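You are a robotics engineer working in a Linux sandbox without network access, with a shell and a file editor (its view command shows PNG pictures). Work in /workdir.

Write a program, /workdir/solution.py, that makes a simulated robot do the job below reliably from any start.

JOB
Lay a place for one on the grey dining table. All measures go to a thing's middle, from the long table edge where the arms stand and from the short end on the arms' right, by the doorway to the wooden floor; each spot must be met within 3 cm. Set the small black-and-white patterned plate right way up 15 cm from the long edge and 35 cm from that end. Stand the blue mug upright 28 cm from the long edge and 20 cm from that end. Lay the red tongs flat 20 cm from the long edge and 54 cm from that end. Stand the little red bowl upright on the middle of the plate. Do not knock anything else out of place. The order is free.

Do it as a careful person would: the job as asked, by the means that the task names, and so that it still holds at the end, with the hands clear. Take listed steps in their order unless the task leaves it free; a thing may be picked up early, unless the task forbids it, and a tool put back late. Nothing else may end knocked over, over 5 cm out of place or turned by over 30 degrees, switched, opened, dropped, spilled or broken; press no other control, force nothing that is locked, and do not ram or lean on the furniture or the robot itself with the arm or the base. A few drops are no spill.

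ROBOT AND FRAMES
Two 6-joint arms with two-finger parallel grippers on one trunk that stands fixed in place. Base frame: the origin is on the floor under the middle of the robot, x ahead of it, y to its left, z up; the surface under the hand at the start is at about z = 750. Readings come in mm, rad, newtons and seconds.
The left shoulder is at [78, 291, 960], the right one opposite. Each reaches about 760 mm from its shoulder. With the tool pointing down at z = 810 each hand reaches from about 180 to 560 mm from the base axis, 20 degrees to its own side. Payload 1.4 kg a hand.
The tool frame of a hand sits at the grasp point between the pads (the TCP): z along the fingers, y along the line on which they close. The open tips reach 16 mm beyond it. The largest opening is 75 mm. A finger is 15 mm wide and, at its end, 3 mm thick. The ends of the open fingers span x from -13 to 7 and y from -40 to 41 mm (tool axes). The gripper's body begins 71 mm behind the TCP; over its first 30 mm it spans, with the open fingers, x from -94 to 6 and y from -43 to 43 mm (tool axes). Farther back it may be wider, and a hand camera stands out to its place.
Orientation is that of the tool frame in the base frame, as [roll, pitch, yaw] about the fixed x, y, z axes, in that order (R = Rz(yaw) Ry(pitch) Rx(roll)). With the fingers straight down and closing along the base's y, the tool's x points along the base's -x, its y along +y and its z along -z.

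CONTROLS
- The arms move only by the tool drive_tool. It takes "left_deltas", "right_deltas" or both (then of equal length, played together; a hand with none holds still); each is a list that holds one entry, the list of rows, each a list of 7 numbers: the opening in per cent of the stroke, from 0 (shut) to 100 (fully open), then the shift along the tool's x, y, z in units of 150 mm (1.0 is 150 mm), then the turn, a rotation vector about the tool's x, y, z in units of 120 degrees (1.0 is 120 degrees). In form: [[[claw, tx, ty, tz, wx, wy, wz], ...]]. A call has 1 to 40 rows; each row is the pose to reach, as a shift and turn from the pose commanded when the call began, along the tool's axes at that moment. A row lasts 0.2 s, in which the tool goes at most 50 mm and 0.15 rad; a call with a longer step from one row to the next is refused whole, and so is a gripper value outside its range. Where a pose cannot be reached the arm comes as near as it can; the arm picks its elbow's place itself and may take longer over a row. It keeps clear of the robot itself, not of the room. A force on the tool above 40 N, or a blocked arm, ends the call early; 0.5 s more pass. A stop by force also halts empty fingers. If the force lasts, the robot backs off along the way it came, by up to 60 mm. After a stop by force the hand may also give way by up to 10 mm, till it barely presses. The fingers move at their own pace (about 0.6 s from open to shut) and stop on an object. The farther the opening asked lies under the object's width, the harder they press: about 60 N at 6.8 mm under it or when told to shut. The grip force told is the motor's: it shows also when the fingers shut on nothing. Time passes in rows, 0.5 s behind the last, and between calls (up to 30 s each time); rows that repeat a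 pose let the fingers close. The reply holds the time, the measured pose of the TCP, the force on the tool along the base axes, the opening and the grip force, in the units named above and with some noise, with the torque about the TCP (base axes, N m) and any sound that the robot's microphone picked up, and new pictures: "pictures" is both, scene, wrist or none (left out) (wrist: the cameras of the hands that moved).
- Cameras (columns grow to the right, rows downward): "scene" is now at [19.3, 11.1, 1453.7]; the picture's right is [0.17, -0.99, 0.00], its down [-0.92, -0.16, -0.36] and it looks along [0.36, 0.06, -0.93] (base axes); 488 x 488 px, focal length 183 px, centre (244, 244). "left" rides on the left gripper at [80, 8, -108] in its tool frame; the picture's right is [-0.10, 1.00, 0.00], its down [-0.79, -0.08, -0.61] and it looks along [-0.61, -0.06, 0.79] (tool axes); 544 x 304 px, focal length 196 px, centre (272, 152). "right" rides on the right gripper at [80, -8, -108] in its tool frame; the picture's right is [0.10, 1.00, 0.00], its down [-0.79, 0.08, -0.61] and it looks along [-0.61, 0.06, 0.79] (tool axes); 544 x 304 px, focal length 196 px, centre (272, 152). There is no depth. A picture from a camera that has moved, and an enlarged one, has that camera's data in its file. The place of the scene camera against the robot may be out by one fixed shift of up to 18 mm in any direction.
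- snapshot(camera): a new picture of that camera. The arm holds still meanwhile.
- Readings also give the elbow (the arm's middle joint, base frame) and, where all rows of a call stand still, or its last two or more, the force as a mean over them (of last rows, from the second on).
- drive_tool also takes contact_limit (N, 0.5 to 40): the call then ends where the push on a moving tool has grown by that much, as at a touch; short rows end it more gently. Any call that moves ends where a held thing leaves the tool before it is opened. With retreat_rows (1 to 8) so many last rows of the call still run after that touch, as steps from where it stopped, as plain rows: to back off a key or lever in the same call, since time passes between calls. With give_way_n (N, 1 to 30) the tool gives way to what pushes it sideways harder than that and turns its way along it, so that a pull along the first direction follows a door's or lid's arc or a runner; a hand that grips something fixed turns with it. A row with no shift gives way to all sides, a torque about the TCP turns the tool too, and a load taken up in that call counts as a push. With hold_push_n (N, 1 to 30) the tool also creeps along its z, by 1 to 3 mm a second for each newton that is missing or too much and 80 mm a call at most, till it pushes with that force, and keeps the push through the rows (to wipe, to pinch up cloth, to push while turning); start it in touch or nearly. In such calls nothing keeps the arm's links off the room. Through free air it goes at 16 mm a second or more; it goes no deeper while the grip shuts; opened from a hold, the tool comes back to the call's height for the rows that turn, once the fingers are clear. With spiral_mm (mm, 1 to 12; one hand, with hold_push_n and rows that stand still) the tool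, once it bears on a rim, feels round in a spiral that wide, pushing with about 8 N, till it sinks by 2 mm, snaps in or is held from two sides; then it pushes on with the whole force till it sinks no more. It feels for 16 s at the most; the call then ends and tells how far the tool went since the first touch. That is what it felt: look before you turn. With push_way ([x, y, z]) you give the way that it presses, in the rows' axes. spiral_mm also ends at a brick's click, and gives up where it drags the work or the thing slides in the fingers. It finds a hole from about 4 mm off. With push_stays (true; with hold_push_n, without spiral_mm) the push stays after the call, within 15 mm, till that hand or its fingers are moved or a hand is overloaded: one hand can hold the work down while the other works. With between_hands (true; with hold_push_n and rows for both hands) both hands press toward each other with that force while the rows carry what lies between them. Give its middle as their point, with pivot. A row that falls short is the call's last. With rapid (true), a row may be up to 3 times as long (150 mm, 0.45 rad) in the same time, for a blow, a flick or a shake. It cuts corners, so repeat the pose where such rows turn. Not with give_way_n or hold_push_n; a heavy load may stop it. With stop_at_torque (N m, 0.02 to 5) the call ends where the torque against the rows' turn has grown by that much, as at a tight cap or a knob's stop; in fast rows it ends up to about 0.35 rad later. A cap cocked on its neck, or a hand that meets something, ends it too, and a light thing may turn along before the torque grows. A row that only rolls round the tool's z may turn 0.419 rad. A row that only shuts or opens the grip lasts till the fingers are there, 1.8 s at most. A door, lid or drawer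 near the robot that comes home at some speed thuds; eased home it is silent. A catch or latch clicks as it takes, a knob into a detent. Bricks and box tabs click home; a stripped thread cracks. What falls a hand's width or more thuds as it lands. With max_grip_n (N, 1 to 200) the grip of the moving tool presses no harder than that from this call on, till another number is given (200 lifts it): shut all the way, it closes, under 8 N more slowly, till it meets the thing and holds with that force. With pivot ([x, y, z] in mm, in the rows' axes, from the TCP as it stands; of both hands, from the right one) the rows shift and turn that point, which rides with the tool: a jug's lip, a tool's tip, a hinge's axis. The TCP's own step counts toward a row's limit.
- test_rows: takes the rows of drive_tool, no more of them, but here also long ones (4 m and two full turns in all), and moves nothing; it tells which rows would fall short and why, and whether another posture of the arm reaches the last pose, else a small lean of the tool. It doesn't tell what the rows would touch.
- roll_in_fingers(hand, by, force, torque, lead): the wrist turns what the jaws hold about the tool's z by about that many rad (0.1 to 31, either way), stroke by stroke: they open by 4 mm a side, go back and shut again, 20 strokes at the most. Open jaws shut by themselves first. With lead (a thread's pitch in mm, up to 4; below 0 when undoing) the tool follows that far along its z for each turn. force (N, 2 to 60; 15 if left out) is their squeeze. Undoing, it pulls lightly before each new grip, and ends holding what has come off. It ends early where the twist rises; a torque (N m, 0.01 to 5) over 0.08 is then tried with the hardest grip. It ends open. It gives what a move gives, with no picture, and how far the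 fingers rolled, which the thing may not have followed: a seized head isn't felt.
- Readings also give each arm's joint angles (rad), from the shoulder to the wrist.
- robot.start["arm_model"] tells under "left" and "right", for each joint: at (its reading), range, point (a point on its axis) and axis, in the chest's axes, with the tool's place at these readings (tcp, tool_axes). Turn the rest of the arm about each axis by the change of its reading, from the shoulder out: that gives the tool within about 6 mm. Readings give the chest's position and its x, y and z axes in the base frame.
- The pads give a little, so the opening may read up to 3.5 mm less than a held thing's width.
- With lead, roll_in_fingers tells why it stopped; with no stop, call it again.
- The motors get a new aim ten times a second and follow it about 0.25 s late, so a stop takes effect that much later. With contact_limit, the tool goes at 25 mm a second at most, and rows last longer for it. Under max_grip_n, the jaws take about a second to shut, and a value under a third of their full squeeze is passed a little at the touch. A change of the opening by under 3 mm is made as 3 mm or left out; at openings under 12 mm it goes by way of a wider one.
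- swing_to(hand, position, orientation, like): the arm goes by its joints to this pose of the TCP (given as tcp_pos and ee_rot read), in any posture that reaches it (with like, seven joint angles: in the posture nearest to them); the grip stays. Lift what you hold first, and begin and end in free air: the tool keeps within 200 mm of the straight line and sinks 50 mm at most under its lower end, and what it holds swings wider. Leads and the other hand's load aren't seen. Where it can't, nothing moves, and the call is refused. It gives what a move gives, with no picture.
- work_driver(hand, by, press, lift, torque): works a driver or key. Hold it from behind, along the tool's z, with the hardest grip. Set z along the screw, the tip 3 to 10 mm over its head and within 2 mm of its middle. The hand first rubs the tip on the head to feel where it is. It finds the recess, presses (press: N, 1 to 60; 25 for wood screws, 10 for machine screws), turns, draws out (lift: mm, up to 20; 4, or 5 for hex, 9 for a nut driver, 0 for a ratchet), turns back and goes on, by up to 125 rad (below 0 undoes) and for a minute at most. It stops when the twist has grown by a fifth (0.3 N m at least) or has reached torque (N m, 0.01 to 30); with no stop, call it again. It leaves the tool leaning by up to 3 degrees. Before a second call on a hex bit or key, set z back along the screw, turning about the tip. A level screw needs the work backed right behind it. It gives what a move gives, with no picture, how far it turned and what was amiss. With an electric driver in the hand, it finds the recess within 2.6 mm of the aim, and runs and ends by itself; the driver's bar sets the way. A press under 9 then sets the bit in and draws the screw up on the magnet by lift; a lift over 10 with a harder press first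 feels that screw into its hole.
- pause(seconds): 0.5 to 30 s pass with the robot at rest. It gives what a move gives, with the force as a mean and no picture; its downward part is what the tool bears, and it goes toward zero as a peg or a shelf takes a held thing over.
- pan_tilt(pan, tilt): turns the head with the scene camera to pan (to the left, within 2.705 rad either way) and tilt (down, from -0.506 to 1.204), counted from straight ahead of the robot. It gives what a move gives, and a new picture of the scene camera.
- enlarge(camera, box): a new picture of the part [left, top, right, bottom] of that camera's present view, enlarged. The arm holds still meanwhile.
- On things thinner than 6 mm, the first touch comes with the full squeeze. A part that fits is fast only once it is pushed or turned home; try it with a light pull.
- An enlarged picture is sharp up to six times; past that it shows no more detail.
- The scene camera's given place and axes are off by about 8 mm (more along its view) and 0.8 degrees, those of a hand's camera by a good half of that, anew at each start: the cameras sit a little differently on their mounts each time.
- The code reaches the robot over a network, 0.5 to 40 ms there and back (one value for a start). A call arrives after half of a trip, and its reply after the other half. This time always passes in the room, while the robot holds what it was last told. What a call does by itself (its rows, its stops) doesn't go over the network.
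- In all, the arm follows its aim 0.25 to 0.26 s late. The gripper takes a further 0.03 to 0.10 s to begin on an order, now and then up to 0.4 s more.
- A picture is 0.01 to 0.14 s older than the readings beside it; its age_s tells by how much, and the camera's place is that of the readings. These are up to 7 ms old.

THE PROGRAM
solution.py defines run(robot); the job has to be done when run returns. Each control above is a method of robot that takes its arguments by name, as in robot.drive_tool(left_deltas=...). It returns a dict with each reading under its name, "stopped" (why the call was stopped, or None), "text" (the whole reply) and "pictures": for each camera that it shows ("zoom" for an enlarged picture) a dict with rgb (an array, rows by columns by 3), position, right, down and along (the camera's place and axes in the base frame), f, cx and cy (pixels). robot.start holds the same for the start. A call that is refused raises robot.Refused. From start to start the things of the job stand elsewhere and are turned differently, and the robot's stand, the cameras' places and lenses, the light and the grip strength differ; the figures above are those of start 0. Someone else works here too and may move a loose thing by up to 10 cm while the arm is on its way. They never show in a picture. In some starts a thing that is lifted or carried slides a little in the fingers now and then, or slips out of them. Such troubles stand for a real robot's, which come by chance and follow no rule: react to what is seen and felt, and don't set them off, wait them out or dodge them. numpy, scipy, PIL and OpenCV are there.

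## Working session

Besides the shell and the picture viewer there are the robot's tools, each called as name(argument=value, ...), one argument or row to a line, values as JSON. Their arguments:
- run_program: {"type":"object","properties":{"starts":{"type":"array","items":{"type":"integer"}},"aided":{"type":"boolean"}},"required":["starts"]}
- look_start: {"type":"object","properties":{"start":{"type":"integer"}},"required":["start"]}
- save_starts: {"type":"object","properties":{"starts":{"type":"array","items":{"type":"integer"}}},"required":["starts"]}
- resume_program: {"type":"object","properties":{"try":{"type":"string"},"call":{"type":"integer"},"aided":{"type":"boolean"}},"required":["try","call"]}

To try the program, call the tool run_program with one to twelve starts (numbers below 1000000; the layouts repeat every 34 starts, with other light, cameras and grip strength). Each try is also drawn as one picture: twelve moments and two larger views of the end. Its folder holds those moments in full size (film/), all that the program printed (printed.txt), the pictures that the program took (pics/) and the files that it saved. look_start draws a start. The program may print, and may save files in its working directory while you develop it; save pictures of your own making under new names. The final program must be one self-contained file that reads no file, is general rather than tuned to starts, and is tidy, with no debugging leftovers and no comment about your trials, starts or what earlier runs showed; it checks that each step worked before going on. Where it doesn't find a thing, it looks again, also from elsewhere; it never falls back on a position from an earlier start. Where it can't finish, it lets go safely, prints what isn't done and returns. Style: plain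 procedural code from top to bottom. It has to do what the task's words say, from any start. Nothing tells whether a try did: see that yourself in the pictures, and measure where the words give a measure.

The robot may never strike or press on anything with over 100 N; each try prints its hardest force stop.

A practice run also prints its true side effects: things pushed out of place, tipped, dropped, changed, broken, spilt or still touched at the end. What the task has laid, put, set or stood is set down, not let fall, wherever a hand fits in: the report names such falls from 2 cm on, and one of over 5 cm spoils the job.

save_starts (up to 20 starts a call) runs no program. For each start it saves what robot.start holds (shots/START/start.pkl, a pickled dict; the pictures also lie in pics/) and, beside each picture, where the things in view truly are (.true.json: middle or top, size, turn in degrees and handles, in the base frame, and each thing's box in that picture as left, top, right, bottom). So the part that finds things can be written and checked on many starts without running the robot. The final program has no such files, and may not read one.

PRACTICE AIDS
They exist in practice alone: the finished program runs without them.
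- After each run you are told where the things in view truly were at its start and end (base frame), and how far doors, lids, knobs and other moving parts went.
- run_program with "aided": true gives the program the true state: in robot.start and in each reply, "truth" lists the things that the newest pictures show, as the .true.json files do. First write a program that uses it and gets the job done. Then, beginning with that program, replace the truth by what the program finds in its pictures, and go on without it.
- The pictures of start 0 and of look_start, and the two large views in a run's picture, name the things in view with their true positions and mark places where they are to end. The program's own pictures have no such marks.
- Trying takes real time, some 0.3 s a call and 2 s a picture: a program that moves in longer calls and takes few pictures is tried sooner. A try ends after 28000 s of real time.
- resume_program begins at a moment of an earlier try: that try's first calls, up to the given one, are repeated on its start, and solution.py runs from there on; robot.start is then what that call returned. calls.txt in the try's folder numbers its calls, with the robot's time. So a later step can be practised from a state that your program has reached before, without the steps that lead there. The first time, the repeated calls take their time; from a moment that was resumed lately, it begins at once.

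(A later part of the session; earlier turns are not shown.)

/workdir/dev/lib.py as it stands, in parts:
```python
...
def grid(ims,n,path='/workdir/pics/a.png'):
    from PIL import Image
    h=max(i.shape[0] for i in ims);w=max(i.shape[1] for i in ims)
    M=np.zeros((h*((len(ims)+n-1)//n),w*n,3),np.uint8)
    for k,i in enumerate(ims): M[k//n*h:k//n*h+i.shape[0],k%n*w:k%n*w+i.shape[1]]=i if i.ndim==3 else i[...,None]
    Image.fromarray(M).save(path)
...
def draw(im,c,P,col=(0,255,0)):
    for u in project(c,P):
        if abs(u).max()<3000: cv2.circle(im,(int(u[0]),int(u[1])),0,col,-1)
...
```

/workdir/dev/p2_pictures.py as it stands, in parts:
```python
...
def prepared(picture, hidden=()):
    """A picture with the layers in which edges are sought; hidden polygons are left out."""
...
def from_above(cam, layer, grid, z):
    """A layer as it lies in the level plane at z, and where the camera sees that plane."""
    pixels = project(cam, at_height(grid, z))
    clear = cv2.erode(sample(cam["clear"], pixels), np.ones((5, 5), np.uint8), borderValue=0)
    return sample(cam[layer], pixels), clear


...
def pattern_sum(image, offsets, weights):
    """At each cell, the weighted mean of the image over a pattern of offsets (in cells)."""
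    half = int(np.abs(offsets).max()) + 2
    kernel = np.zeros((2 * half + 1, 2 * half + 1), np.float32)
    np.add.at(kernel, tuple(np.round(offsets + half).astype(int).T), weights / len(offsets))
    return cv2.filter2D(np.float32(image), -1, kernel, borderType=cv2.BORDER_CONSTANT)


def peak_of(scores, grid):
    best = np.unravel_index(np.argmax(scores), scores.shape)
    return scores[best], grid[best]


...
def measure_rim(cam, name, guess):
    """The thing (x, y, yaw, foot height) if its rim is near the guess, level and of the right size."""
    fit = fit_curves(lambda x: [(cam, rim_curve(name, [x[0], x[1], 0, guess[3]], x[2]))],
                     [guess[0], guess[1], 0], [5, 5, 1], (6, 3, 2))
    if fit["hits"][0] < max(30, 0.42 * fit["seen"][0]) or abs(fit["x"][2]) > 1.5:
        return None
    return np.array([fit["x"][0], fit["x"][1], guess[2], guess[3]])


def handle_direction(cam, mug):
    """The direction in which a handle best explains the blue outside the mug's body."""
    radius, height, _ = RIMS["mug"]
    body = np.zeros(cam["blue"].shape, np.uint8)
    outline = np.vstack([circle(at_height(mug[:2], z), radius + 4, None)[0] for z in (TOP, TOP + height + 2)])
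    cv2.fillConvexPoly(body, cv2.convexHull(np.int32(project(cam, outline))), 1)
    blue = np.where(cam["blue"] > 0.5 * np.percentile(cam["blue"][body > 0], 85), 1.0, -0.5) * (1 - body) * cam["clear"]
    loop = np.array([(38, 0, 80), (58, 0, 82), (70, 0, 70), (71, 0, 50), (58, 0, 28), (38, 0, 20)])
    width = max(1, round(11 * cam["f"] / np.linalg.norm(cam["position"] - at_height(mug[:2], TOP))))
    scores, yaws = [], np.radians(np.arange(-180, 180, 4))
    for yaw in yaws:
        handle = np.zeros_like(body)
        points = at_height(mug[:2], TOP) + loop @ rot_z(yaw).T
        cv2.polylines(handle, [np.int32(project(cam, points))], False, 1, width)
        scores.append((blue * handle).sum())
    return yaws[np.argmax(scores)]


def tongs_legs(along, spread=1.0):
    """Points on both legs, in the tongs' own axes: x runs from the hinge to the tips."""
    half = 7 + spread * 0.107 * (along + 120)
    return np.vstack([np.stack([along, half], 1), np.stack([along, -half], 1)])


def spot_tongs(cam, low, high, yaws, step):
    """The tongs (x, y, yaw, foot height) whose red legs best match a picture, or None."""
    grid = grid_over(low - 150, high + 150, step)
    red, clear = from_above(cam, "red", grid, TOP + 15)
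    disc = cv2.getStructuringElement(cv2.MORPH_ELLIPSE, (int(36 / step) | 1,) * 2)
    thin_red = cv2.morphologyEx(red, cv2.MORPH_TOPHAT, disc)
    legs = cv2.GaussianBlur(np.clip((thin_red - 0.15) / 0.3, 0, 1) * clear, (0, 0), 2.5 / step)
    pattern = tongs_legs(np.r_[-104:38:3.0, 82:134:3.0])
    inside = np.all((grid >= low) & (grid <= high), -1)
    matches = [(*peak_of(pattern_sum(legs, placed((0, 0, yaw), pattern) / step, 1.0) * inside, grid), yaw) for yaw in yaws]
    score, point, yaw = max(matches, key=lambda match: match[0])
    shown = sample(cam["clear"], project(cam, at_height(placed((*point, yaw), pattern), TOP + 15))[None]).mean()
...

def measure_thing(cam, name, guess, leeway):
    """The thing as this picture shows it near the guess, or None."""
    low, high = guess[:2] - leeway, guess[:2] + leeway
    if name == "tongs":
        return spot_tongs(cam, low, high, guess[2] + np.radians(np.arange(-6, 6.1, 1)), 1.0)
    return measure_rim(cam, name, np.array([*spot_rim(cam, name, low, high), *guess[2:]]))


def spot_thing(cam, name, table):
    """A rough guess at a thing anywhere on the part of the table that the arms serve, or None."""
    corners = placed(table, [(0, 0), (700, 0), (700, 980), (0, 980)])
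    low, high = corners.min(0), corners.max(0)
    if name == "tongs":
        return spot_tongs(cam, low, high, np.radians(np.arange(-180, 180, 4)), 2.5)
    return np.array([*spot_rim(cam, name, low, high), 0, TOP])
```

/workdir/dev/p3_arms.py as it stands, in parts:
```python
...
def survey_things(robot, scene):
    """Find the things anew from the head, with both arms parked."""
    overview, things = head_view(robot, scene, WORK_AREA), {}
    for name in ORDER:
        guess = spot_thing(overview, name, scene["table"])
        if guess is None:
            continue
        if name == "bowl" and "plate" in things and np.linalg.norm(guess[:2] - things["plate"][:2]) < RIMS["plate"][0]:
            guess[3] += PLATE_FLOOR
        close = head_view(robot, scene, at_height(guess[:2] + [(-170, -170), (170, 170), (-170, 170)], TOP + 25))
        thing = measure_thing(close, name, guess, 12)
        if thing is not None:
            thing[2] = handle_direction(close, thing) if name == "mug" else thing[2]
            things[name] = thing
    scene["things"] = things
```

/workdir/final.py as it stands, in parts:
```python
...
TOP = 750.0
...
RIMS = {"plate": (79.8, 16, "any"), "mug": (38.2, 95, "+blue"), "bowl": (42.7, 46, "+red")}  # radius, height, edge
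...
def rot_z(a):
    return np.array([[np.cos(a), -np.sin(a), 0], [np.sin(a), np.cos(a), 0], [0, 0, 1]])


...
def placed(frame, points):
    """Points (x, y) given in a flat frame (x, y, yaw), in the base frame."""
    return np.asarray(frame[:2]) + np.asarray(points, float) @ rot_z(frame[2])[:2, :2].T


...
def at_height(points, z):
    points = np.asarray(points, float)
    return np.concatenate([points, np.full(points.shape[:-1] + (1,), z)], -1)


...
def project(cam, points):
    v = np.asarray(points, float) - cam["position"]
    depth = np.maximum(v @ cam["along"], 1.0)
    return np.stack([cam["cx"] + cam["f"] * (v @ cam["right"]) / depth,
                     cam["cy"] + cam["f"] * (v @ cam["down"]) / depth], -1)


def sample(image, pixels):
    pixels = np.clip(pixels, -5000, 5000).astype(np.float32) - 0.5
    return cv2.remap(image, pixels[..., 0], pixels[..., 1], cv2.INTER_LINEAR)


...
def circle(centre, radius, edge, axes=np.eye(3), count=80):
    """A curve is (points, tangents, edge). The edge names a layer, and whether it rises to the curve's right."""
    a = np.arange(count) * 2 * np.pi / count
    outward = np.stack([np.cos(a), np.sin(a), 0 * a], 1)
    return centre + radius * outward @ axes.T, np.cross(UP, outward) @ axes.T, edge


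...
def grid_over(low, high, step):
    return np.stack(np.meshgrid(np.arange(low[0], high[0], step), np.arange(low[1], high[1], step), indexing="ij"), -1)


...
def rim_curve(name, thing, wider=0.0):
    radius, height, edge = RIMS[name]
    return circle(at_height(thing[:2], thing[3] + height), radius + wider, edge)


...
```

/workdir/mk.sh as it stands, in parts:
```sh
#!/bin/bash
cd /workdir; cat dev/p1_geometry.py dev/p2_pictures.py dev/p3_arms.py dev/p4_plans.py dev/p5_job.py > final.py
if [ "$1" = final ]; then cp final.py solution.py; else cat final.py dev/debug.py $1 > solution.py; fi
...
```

View /workdir/pics/a.png

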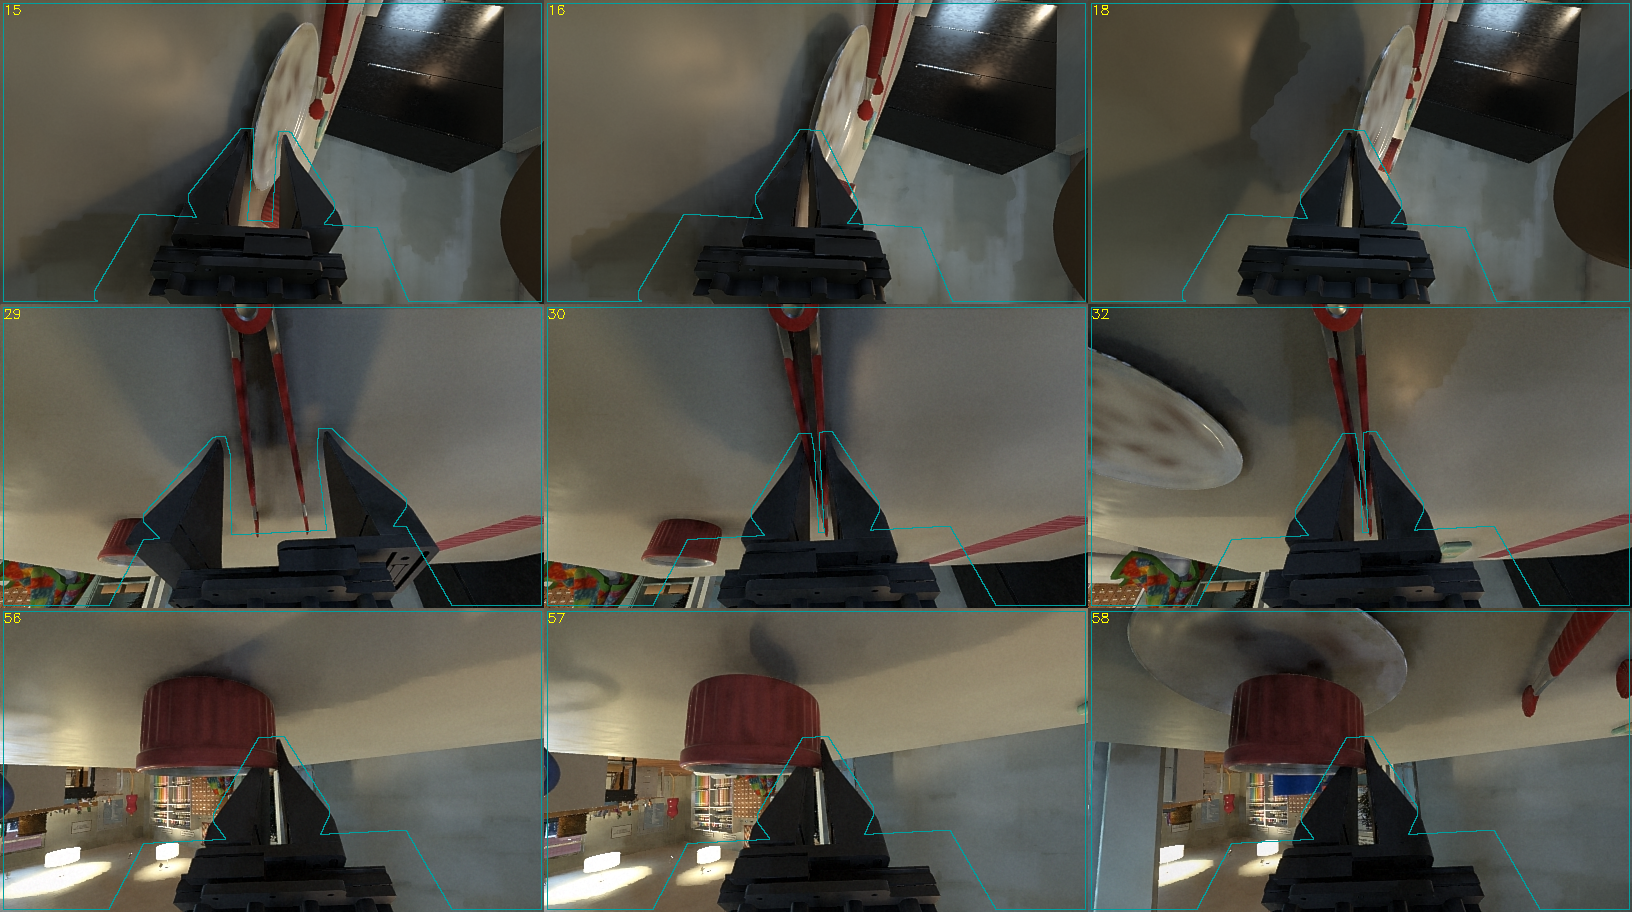

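```bash
cd /workdir; cat > dev/t0.py <<'E'
exec(open('/workdir/dev/lib.py').read())
ims=[]
for run,i0,i1 in (('009_start4',5,33),('009_start7',5,None)):
    L=pickle.load(open(f'/workdir/runs/{run}/log.pkl','rb'))
    S=[l for l in L if l['tag']=='survey']
    H=[l for l in L if l['tag']=='head']
    t0=S[0]['things']['tongs']; t1=np.r_[placed(S[0]['table'],(200,540))]
    for c,t in ((L[i0]['cam'],t0),(H[-4]['cam'],t1)):
        g=grid_over(t[:2]-[170,80],t[:2]+[170,80],0.7)[::-1,::-1]
        im=sample(c['rgb'],project(c,at_height(g,765)))
        ims.append(im)
grid(ims,4)
E
python dev/t0.py; grep -v "drive\|look" runs/009_start7/printed.txt | cut -c1-200
```

```text
survey {'plate': array([172.9, 477.7,   0. ]), 'tongs': array([255.4, 741.5,   0. ]), 'mug': array([235.8,  31.1,   0. ]), 'bowl': array([436.7, 302.5,   0. ])}
  errors l [ 0.1  0.1  0.9  2.7 -1.3 -1.8] [-4.6  2.5  0.5] hits [65  0  0 33  9] of [80  0  0 34 11] strain 5.1 tcp [314.4 118.5 953.5]
  errors r [ 0.1 -0.   0.5 -0.8  1.6 -0.1] [-8.1  3.5 -0.8] hits [65 30 37 14 11] of [80 80 80 24 18] strain 2.5 tcp [ 300.9 -125.4  951.2]
PLAN plate left lean 65 from [334.7  94.7   0.  750. ] to [311.4 -32.9  -0.  750. ] n=8
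  errors l [ 0.1  0.1  0.5  2.7 -1.3 -2.4] [-5.3  4.4 -0.5] hits [57 15 14 10  2] of [73 80 41 31  7] strain 1.5 tcp [328.5 203.4 878.6]
  sight plate [-0.  -0.3  0.   0. ]
  errors l [ 0.1  0.1  0.5  2.8 -1.  -2.5] [-5.   4.5 -0.6] hits [28 30  0  6  0] of [68 80  0 36  0] strain 0.7 tcp [326.8 199.4 811.2]
  sight plate None
plate it is no longer there
survey {'plate': array([172.9, 477.7,   0. ]), 'tongs': array([255.4, 741.5,   0. ]), 'mug': array([235.8,  31.1,   0. ]), 'bowl': array([436.6, 302.5,   0. ])}
PLAN plate left lean 65 from [334.7  94.7   0.  750. ] to [311.4 -32.9  -0.  750. ] n=8
  errors l [ 0.1  0.1  0.6  2.8 -1.  -2.5] [-4.4  5.3 -1.4] hits [63 22 11  5  2] of [80 80 40 31  4] strain 0.5 tcp [325.1 198.  877.1]
  sight plate [ 0.2 -0.5  0.   0. ]
  errors l [ 0.1  0.2  0.6  2.8 -0.9 -2.6] [-5.   5.4 -2. ] hits [34 32  0  9  0] of [68 80  0 36  0] strain 0.6 tcp [325.7 199.  812.7]
  sight plate [0.3 0.1 0.  0. ]
plate set down
survey {'plate': array([148.4, 347. ,   0. ]), 'tongs': array([255.4, 741.5,   0. ]), 'mug': array([235.8,  31.1,   0. ]), 'bowl': array([436.7, 302.5,   0. ])}
PLAN tongs left lean 15 from [421.1 351.2   0.  750. ] to [365.  149.9  -0.  750. ] n=12
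  errors l [-0.   0.1  0.4  2.4 -0.6 -3.1] [-5.   4.5 -1.2] hits [ 0  0 28 16  5] of [ 0  0 80 31 15] strain 1.4 tcp [378.9 349.  902.9]
  sight tongs None
  errors l [ 0.   0.1  0.4  2.5 -0.5 -3.2] [-5.1  4.1  0.2] hits [ 0  0 28 23  6] of [ 0  0 80 27 12] strain 0.9 tcp [379.  351.5 841.5]
  sight tongs None
tongs it is no longer there
survey {'plate': array([148.4, 347. ,   0. ]), 'tongs': array([255.4, 741.5,   0. ]), 'mug': array([235.8,  31.1,   0. ]), 'bowl': array([436.6, 302.5,   0. ])}
PLAN tongs left lean 15 from [421.1 351.2   0.  750. ] to [365.  149.9  -0.  750. ] n=12
  errors l [ 0.   0.2  0.4  2.6 -0.7 -3.2] [-5.3  3.9  0.4] hits [ 0  0 24 15  4] of [ 0  0 80 31 13] strain 0.3 tcp [378.4 350.1 904.6]
  sight tongs None
  errors l [ 0.1  0.1  0.4  2.5 -0.6 -3.2] [-5.7  3.7  1.4] hits [ 0  0 27 18  6] of [ 0  0 80 26 12] strain 0.5 tcp [380.6 351.3 838.1]
  sight tongs None
tongs it is no longer there
survey {'plate': array([148.4, 347. ,   0. ]), 'tongs': array([255.4, 741.5,   0. ]), 'mug': array([235.8,  31.2,   0. ]), 'bowl': array([436.7, 302.5,   0. ])}
PLAN tongs left lean 15 from [421.1 351.2   0.  750. ] to [365.  149.9  -0.  750. ] n=12
  errors l [ 0.1  0.1  0.4  2.6 -0.7 -3.2] [-5.9  3.6  1.4] hits [ 0  0 30 13  3] of [ 0  0 80 31 12] strain 0.2 tcp [377.3 349.7 902.7]
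  sight tongs None
  errors l [ 0.1  0.1  0.4  2.6 -0.6 -3.2] [-6.2  3.6  1.8] hits [ 0  0 26 15  6] of [ 0  0 80 27 12] strain 0.2 tcp [382.3 351.8 839.6]
  sight tongs [2. 1. 0. 0.]
tongs set down
survey {'plate': array([148.4, 347. ,   0. ]), 'mug': array([235.8,  31.1,   0. ]), 'bowl': array([436.6, 302.5,   0. ])}
PLAN mug right lean 15 from [ 387.  -352.1    0.   750. ] to [ 431.8 -183.3   -0.   750. ] n=10
  errors r [ 0.1 -0.1  0.5 -0.9  2.   0. ] [-8.3  4.7 -1.2] hits [53 33 13 18 19] of [58 80 27 29 22] strain 1.3 tcp [ 368.2 -316.7  964.6]
  sight mug [-0.1 -0.3  0.   0. ]
  errors r [ 0.1 -0.1  0.5 -0.8  2.   0. ] [-7.6  5.5 -0.6] hits [41 38  0 13 10] of [49 73  0 24 11] strain 0.9 tcp [ 370.4 -317.3  898.9]
  sight mug [-0.2 -0.1  0.   0. ]
mug set down
survey {'plate': array([148.4, 347. ,   0. ]), 'mug': array([255.2, 201. , 148. ]), 'bowl': array([436.7, 302.5,   0. ])}
Not done: ['tongs', 'mug', 'bowl']
```

View /workdir/pics/a.png

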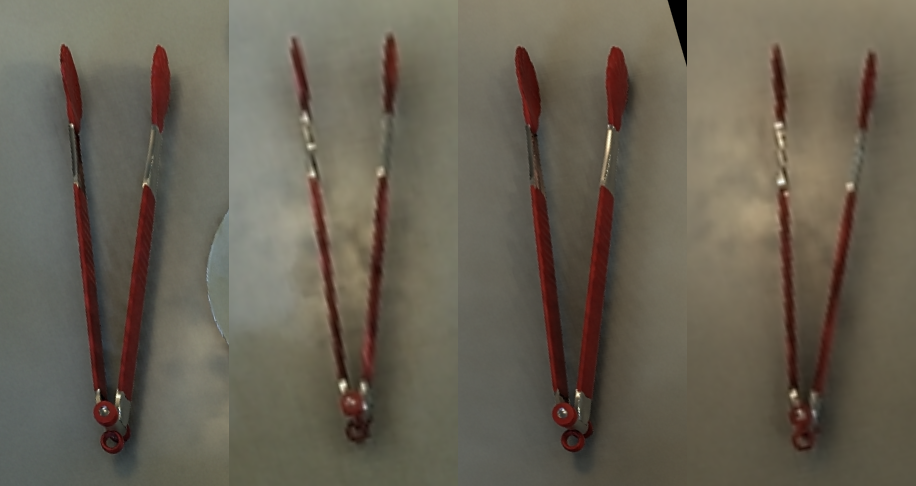

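```bash
cd /workdir; cat > dev/t0.py <<'E'
exec(open('/workdir/dev/lib.py').read())
L=pickle.load(open('/workdir/runs/009_start4/log.pkl','rb'))
S=[l for l in L if l['tag']=='survey']
loop = np.array([(38, 0, 80), (58, 0, 82), (70, 0, 70), (71, 0, 50), (58, 0, 28), (38, 0, 20)])
loop=np.vstack([np.linspace(a,b,8) for a,b in zip(loop,loop[1:])])
ims=[]
m=S[0]['things']['mug']
for i in (10,39,41):
    c=L[i]['cam'];im=c['rgb'].copy(); draw(im,c,at_height(m[:2],750)+loop); draw(im,c,circle(at_height(m[:2],750),38,0)[0]); draw(im,c,rim_curve('mug',m)[0]); ims.append(im)
L=pickle.load(open('/workdir/runs/009_start7/log.pkl','rb'))
l=L[14];c=l['cam'];im=c['rgb'].copy(); draw(im,c,rim_curve('plate',l['things']['plate'])[0]); ims.append(im)
grid(ims,2)
E
python dev/t0.py
```

```text
(no output)
```

View /workdir/pics/a.png

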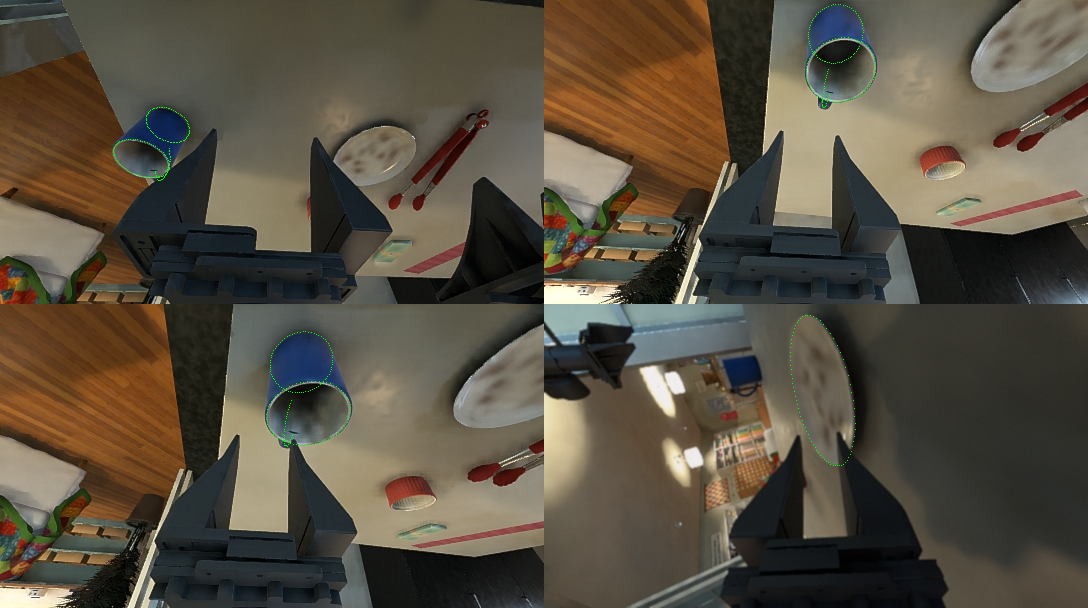

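```bash
cd /workdir; python - <<'E'
s=open('dev/p2_pictures.py').read()
a=s.index('def handle_direction'); b=s.index('def measure_thing')
s=s[:a]+'''def handle_direction(cam, mug):
    """The direction in which a handle best explains the blue outside the mug's body."""
    radius, height, _ = RIMS["mug"]
    body = np.zeros(cam["blue"].shape, np.uint8)
    outline = np.vstack([circle(at_height(mug[:2], z), radius + 5, None)[0] for z in (TOP, TOP + height)])
    cv2.fillConvexPoly(body, cv2.convexHull(np.int32(project(cam, outline))), 1)
    blue = cam["blue"] > 0.45 * np.percentile(cam["blue"][body > 0], 85)
    outside = cam["clear"] > body
    loop = np.array([(38, 0, 78), (56, 0, 80), (68, 0, 70), (69, 0, 52), (54, 0, 32), (38, 0, 24)])
    scale = cam["f"] / np.linalg.norm(cam["position"] - at_height(mug[:2], TOP + 60))
    scores, yaws = [], np.radians(np.arange(-180, 180, 4))
    for yaw in yaws:
        line = [np.int32(project(cam, at_height(mug[:2], TOP) + loop @ rot_z(yaw).T))]
        wide, thin = (cv2.polylines(0 * body, line, False, 1, round(width * scale) + 1) & outside for width in (14, 4))
        scores.append(int((wide & blue).sum()) - int((thin & ~blue).sum()))
    return yaws[np.argmax(scores)]


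def spot_tongs(cam, low, high, yaws, step):
    """The tongs (x, y, yaw, foot height) that best match a picture, and the share of their legs that shows red."""
    grid = grid_over(low - 150, high + 150, step)
    red, clear = from_above(cam, "red", grid, TOP + 15)
    disc = cv2.getStructuringElement(cv2.MORPH_ELLIPSE, (int(44 / step) | 1,) * 2)
    legs = np.clip((cv2.morphologyEx(red, cv2.MORPH_TOPHAT, disc) - 0.1) / 0.25, 0, 1) * clear
    along = np.r_[-104:38:3.0, 82:134:3.0]  # from the hinge to the tips, without the steel parts
    pattern = np.vstack([np.stack([along, side * (20 + 0.107 * along)], 1) for side in (1, -1)])
    soft, inside = cv2.GaussianBlur(legs, (0, 0), 2.5 / step), np.all((grid >= low) & (grid <= high), -1)
    matches = [(*peak_of(pattern_sum(soft, placed((0, 0, yaw), pattern) / step, 1.0) * inside, grid), yaw) for yaw in yaws]
    _, point, yaw = max(matches, key=lambda match: match[0])
    cells = tuple(np.int32((placed((*point, yaw), pattern) - grid[0, 0]) / step).T)
    near_red = cv2.dilate(legs, np.ones((int(7 / step) | 1,) * 2, np.uint8))
    return np.array([*point, yaw, TOP]), near_red[cells].sum() / max(clear[cells].sum(), len(pattern) / 3)


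'''+s[b:]
s=s.replace('''        return spot_tongs(cam, low, high, guess[2] + np.radians(np.arange(-6, 6.1, 1)), 1.0)
''','''        tongs, share = spot_tongs(cam, low, high, guess[2] + np.radians(np.arange(-6, 6.1, 1)), 1.0)
        return tongs if share > 0.65 else None
''')
s=s.replace('''np.radians(np.arange(-180, 180, 4)), 2.5)''','''np.radians(np.arange(-180, 180, 4)), 2.5)[0]''')
s=s.replace('''that the arms serve, or None."""''','''that the arms serve."""''')
s=s.replace('''fit["hits"][0] < max(30, 0.42 * fit["seen"][0])''','''fit["hits"][0] < max(22, 0.33 * fit["seen"][0])''')
open('dev/p2_pictures.py','w').write(s)
s=open('dev/p3_arms.py').read()
s=s.replace('''        if guess is None:
            continue
        if name == "bowl"''','''        if name == "bowl"''')
open('dev/p3_arms.py','w').write(s)
E
python dev/t.py
cat > dev/t0.py <<'E'
exec(open('/workdir/dev/lib.py').read())
def prep(c):
    p=prepared(c); p['clear']=c['clear']; return p
for run in ('009_start4','009_start7'):
    L=pickle.load(open(f'/workdir/runs/{run}/log.pkl','rb'))
    tb=[l for l in L if l['tag']=='survey'][0]['table']
    for i,l in enumerate(L):
        if l['tag']=='survey':
            j=i-1
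            while L[j-1]['tag']=='head' and j>3: j-=1
            c=prep(L[j]['cam']); co=placed(tb,[(0,0),(700,980)])
            t,sh=spot_tongs(c,co[0],co[1],np.radians(np.arange(-180,180,4)),2.5)
            print(run,j,t,round(sh,2),np.degrees(handle_direction(prep(L[i-2]['cam']),l['things']['mug'])))
        if l['tag']=='corrected' and 'tongs' in l['things']:
            g=l['things']['tongs']; t,sh=spot_tongs(prep(l['cam']),g[:2]-12,g[:2]+12,g[2]+np.radians(np.arange(-6,6.1)),1.0); print('    wrist',i,l['hand'],t-g,round(sh,2))
E
python dev/t0.py
```

```text
2 [4.1 5.5] -0.9 12 plate [ 1.4 -0.8] 1 tongs [-0.3 -1.6] -0 mug [ 2.1 -0.5] 1 bowl [ 1.7 -0.2] 1 0.3 1.2
4 [ -0.6 -13.3] -0.6 -11 plate [0.7 0.3] 1 tongs [-0.2 -0.3] 1 mug [1.4 0.1] 1 bowl [1.4 0.6] 1 0.3 1.1
7 [-10.5   8. ] -0.2 3 plate [ 0.5 -3.7] 0 tongs [-1.3 -4.7] 0 mug [0.3 1.3] 4 bowl [ 0.2 -1.9] 0 0.3 1.0
11 [-1.3 18.6] -0.3 4 plate [-1.5 -5.6] 0 tongs [-2.9 -7.6] 0 mug [-1.7 -1.3] 0 bowl [-2.5 -3.2] 0 0.3 1.0
12 [-9.6 13.3] 0.4 3 plate [ 0.6 -0.1] -0 tongs [-0.5 -0.5] -0 mug [0.7 1.5] 4 bowl [0.8 0.3] -0 0.3 1.1
13 [ 5.5 10. ] -0.1 11 plate [0.7 0.1] 0 tongs [-1.  -0.2] 0 mug [1.  0.4] 0 bowl [1.  0.5] 0 0.3 0.9
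18 [-14.  -11.4] -0.0 3 plate [0.3 0.6] 0 tongs [-0.1 -0.1] 0 mug [0.4 0.1] 0 bowl [1.  0.5] 0 0.3 0.9
20 [4.1 5.7] 0.1 -1 plate [ 0.4 -3.2] -0 tongs [-0.4 -3.8] -0 mug [ 0.6 -1. ] -0 bowl [ 0.4 -1.9] -0 0.3 0.9
22 [-4.9  3.8] -0.5 4 plate [0.5 0.7] 0 tongs [-0.6  0.4] 0 mug [ 0.8 -0.1] 0 bowl [1.8 0.1] 0 0.3 1.2
28 [-1.9  8.7] 0.0 13 plate [0.8 0.4] -0 tongs [-0.1  0.3] -0 mug [1.2 1.4] 4 bowl [1.6 0.4] -0 0.3 0.9
31 [6.1 2.5] 0.2 17 plate [0.8 0.2] -0 tongs [0.6 0.3] -0 mug [ 1.1 -0.5] -0 bowl [1.5 0.2] -0 0.3 1.1
32 [-7.8  6.6] -0.1 3 plate [ 0.9 -0.2] 0 tongs [ 0.4 -0.6] 0 mug [ 1.3 -0.5] 0 bowl [ 1.3 -0.3] 0 0.3 0.9
009_start4 3 [510.1 279.1   0.  750. ] 0.99 124.0
    wrist 9 left [-1.  1.  0.  0.] 1.01
    wrist 10 right [2. 2. 0. 0.] 1.0
    wrist 12 right [12.   0.   0.1  0. ] 1.02
    wrist 14 right [12. 10.  0.  0.] 0.67
009_start4 19 [510.1 279.1   0.  750. ] 0.99 124.0
    wrist 26 left [0. 0. 0. 0.] 0.98
    wrist 28 left [1. 1. 0. 0.] 1.0
009_start4 33 [432.6 179.1   0.  750. ] 0.83 124.0
009_start4 46 [430.1 179.1   0.  750. ] 0.81 8.0
009_start4 59 [432.6 179.1   0.  750. ] 0.84 8.0
009_start7 3 [420.1 350.1   0.  750. ] 0.99 0.0
    wrist 9 left [ 5. -1. -0.  0.] 1.02
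    wrist 10 right [ 5.  -4.   0.1  0. ] 1.02
    wrist 12 left [12.  -9.  -0.1  0. ] 0.08
    wrist 14 left [-162.  -162.    -0.1    0. ] 0.0
009_start7 15 [420.1 350.1   0.  750. ] 0.99 0.0
    wrist 22 left [-162.  -162.    -0.1    0. ] 0.0
    wrist 24 left [-162.  -162.    -0.1    0. ] 0.0
009_start7 29 [420.1 350.1   0.  750. ] 0.99 0.0
    wrist 36 left [ 2.  2. -0.  0.] 0.91
    wrist 38 left [4. 2. 0. 0.] 0.9
009_start7 39 [420.1 350.1   0.  750. ] 0.99 4.0
    wrist 46 left [2. 1. 0. 0.] 0.92
    wrist 48 left [3. 1. 0. 0.] 0.93
009_start7 49 [420.1 350.1   0.  750. ] 0.99 0.0
    wrist 56 left [2. 1. 0. 0.] 0.93
    wrist 58 left [3. 1. 0. 0.] 0.96
009_start7 63 [362.6 147.6  -0.1 750. ] 0.84 0.0
009_start7 76 [362.6 147.6  -0.1 750. ] 0.84 -12.000000000000002
```

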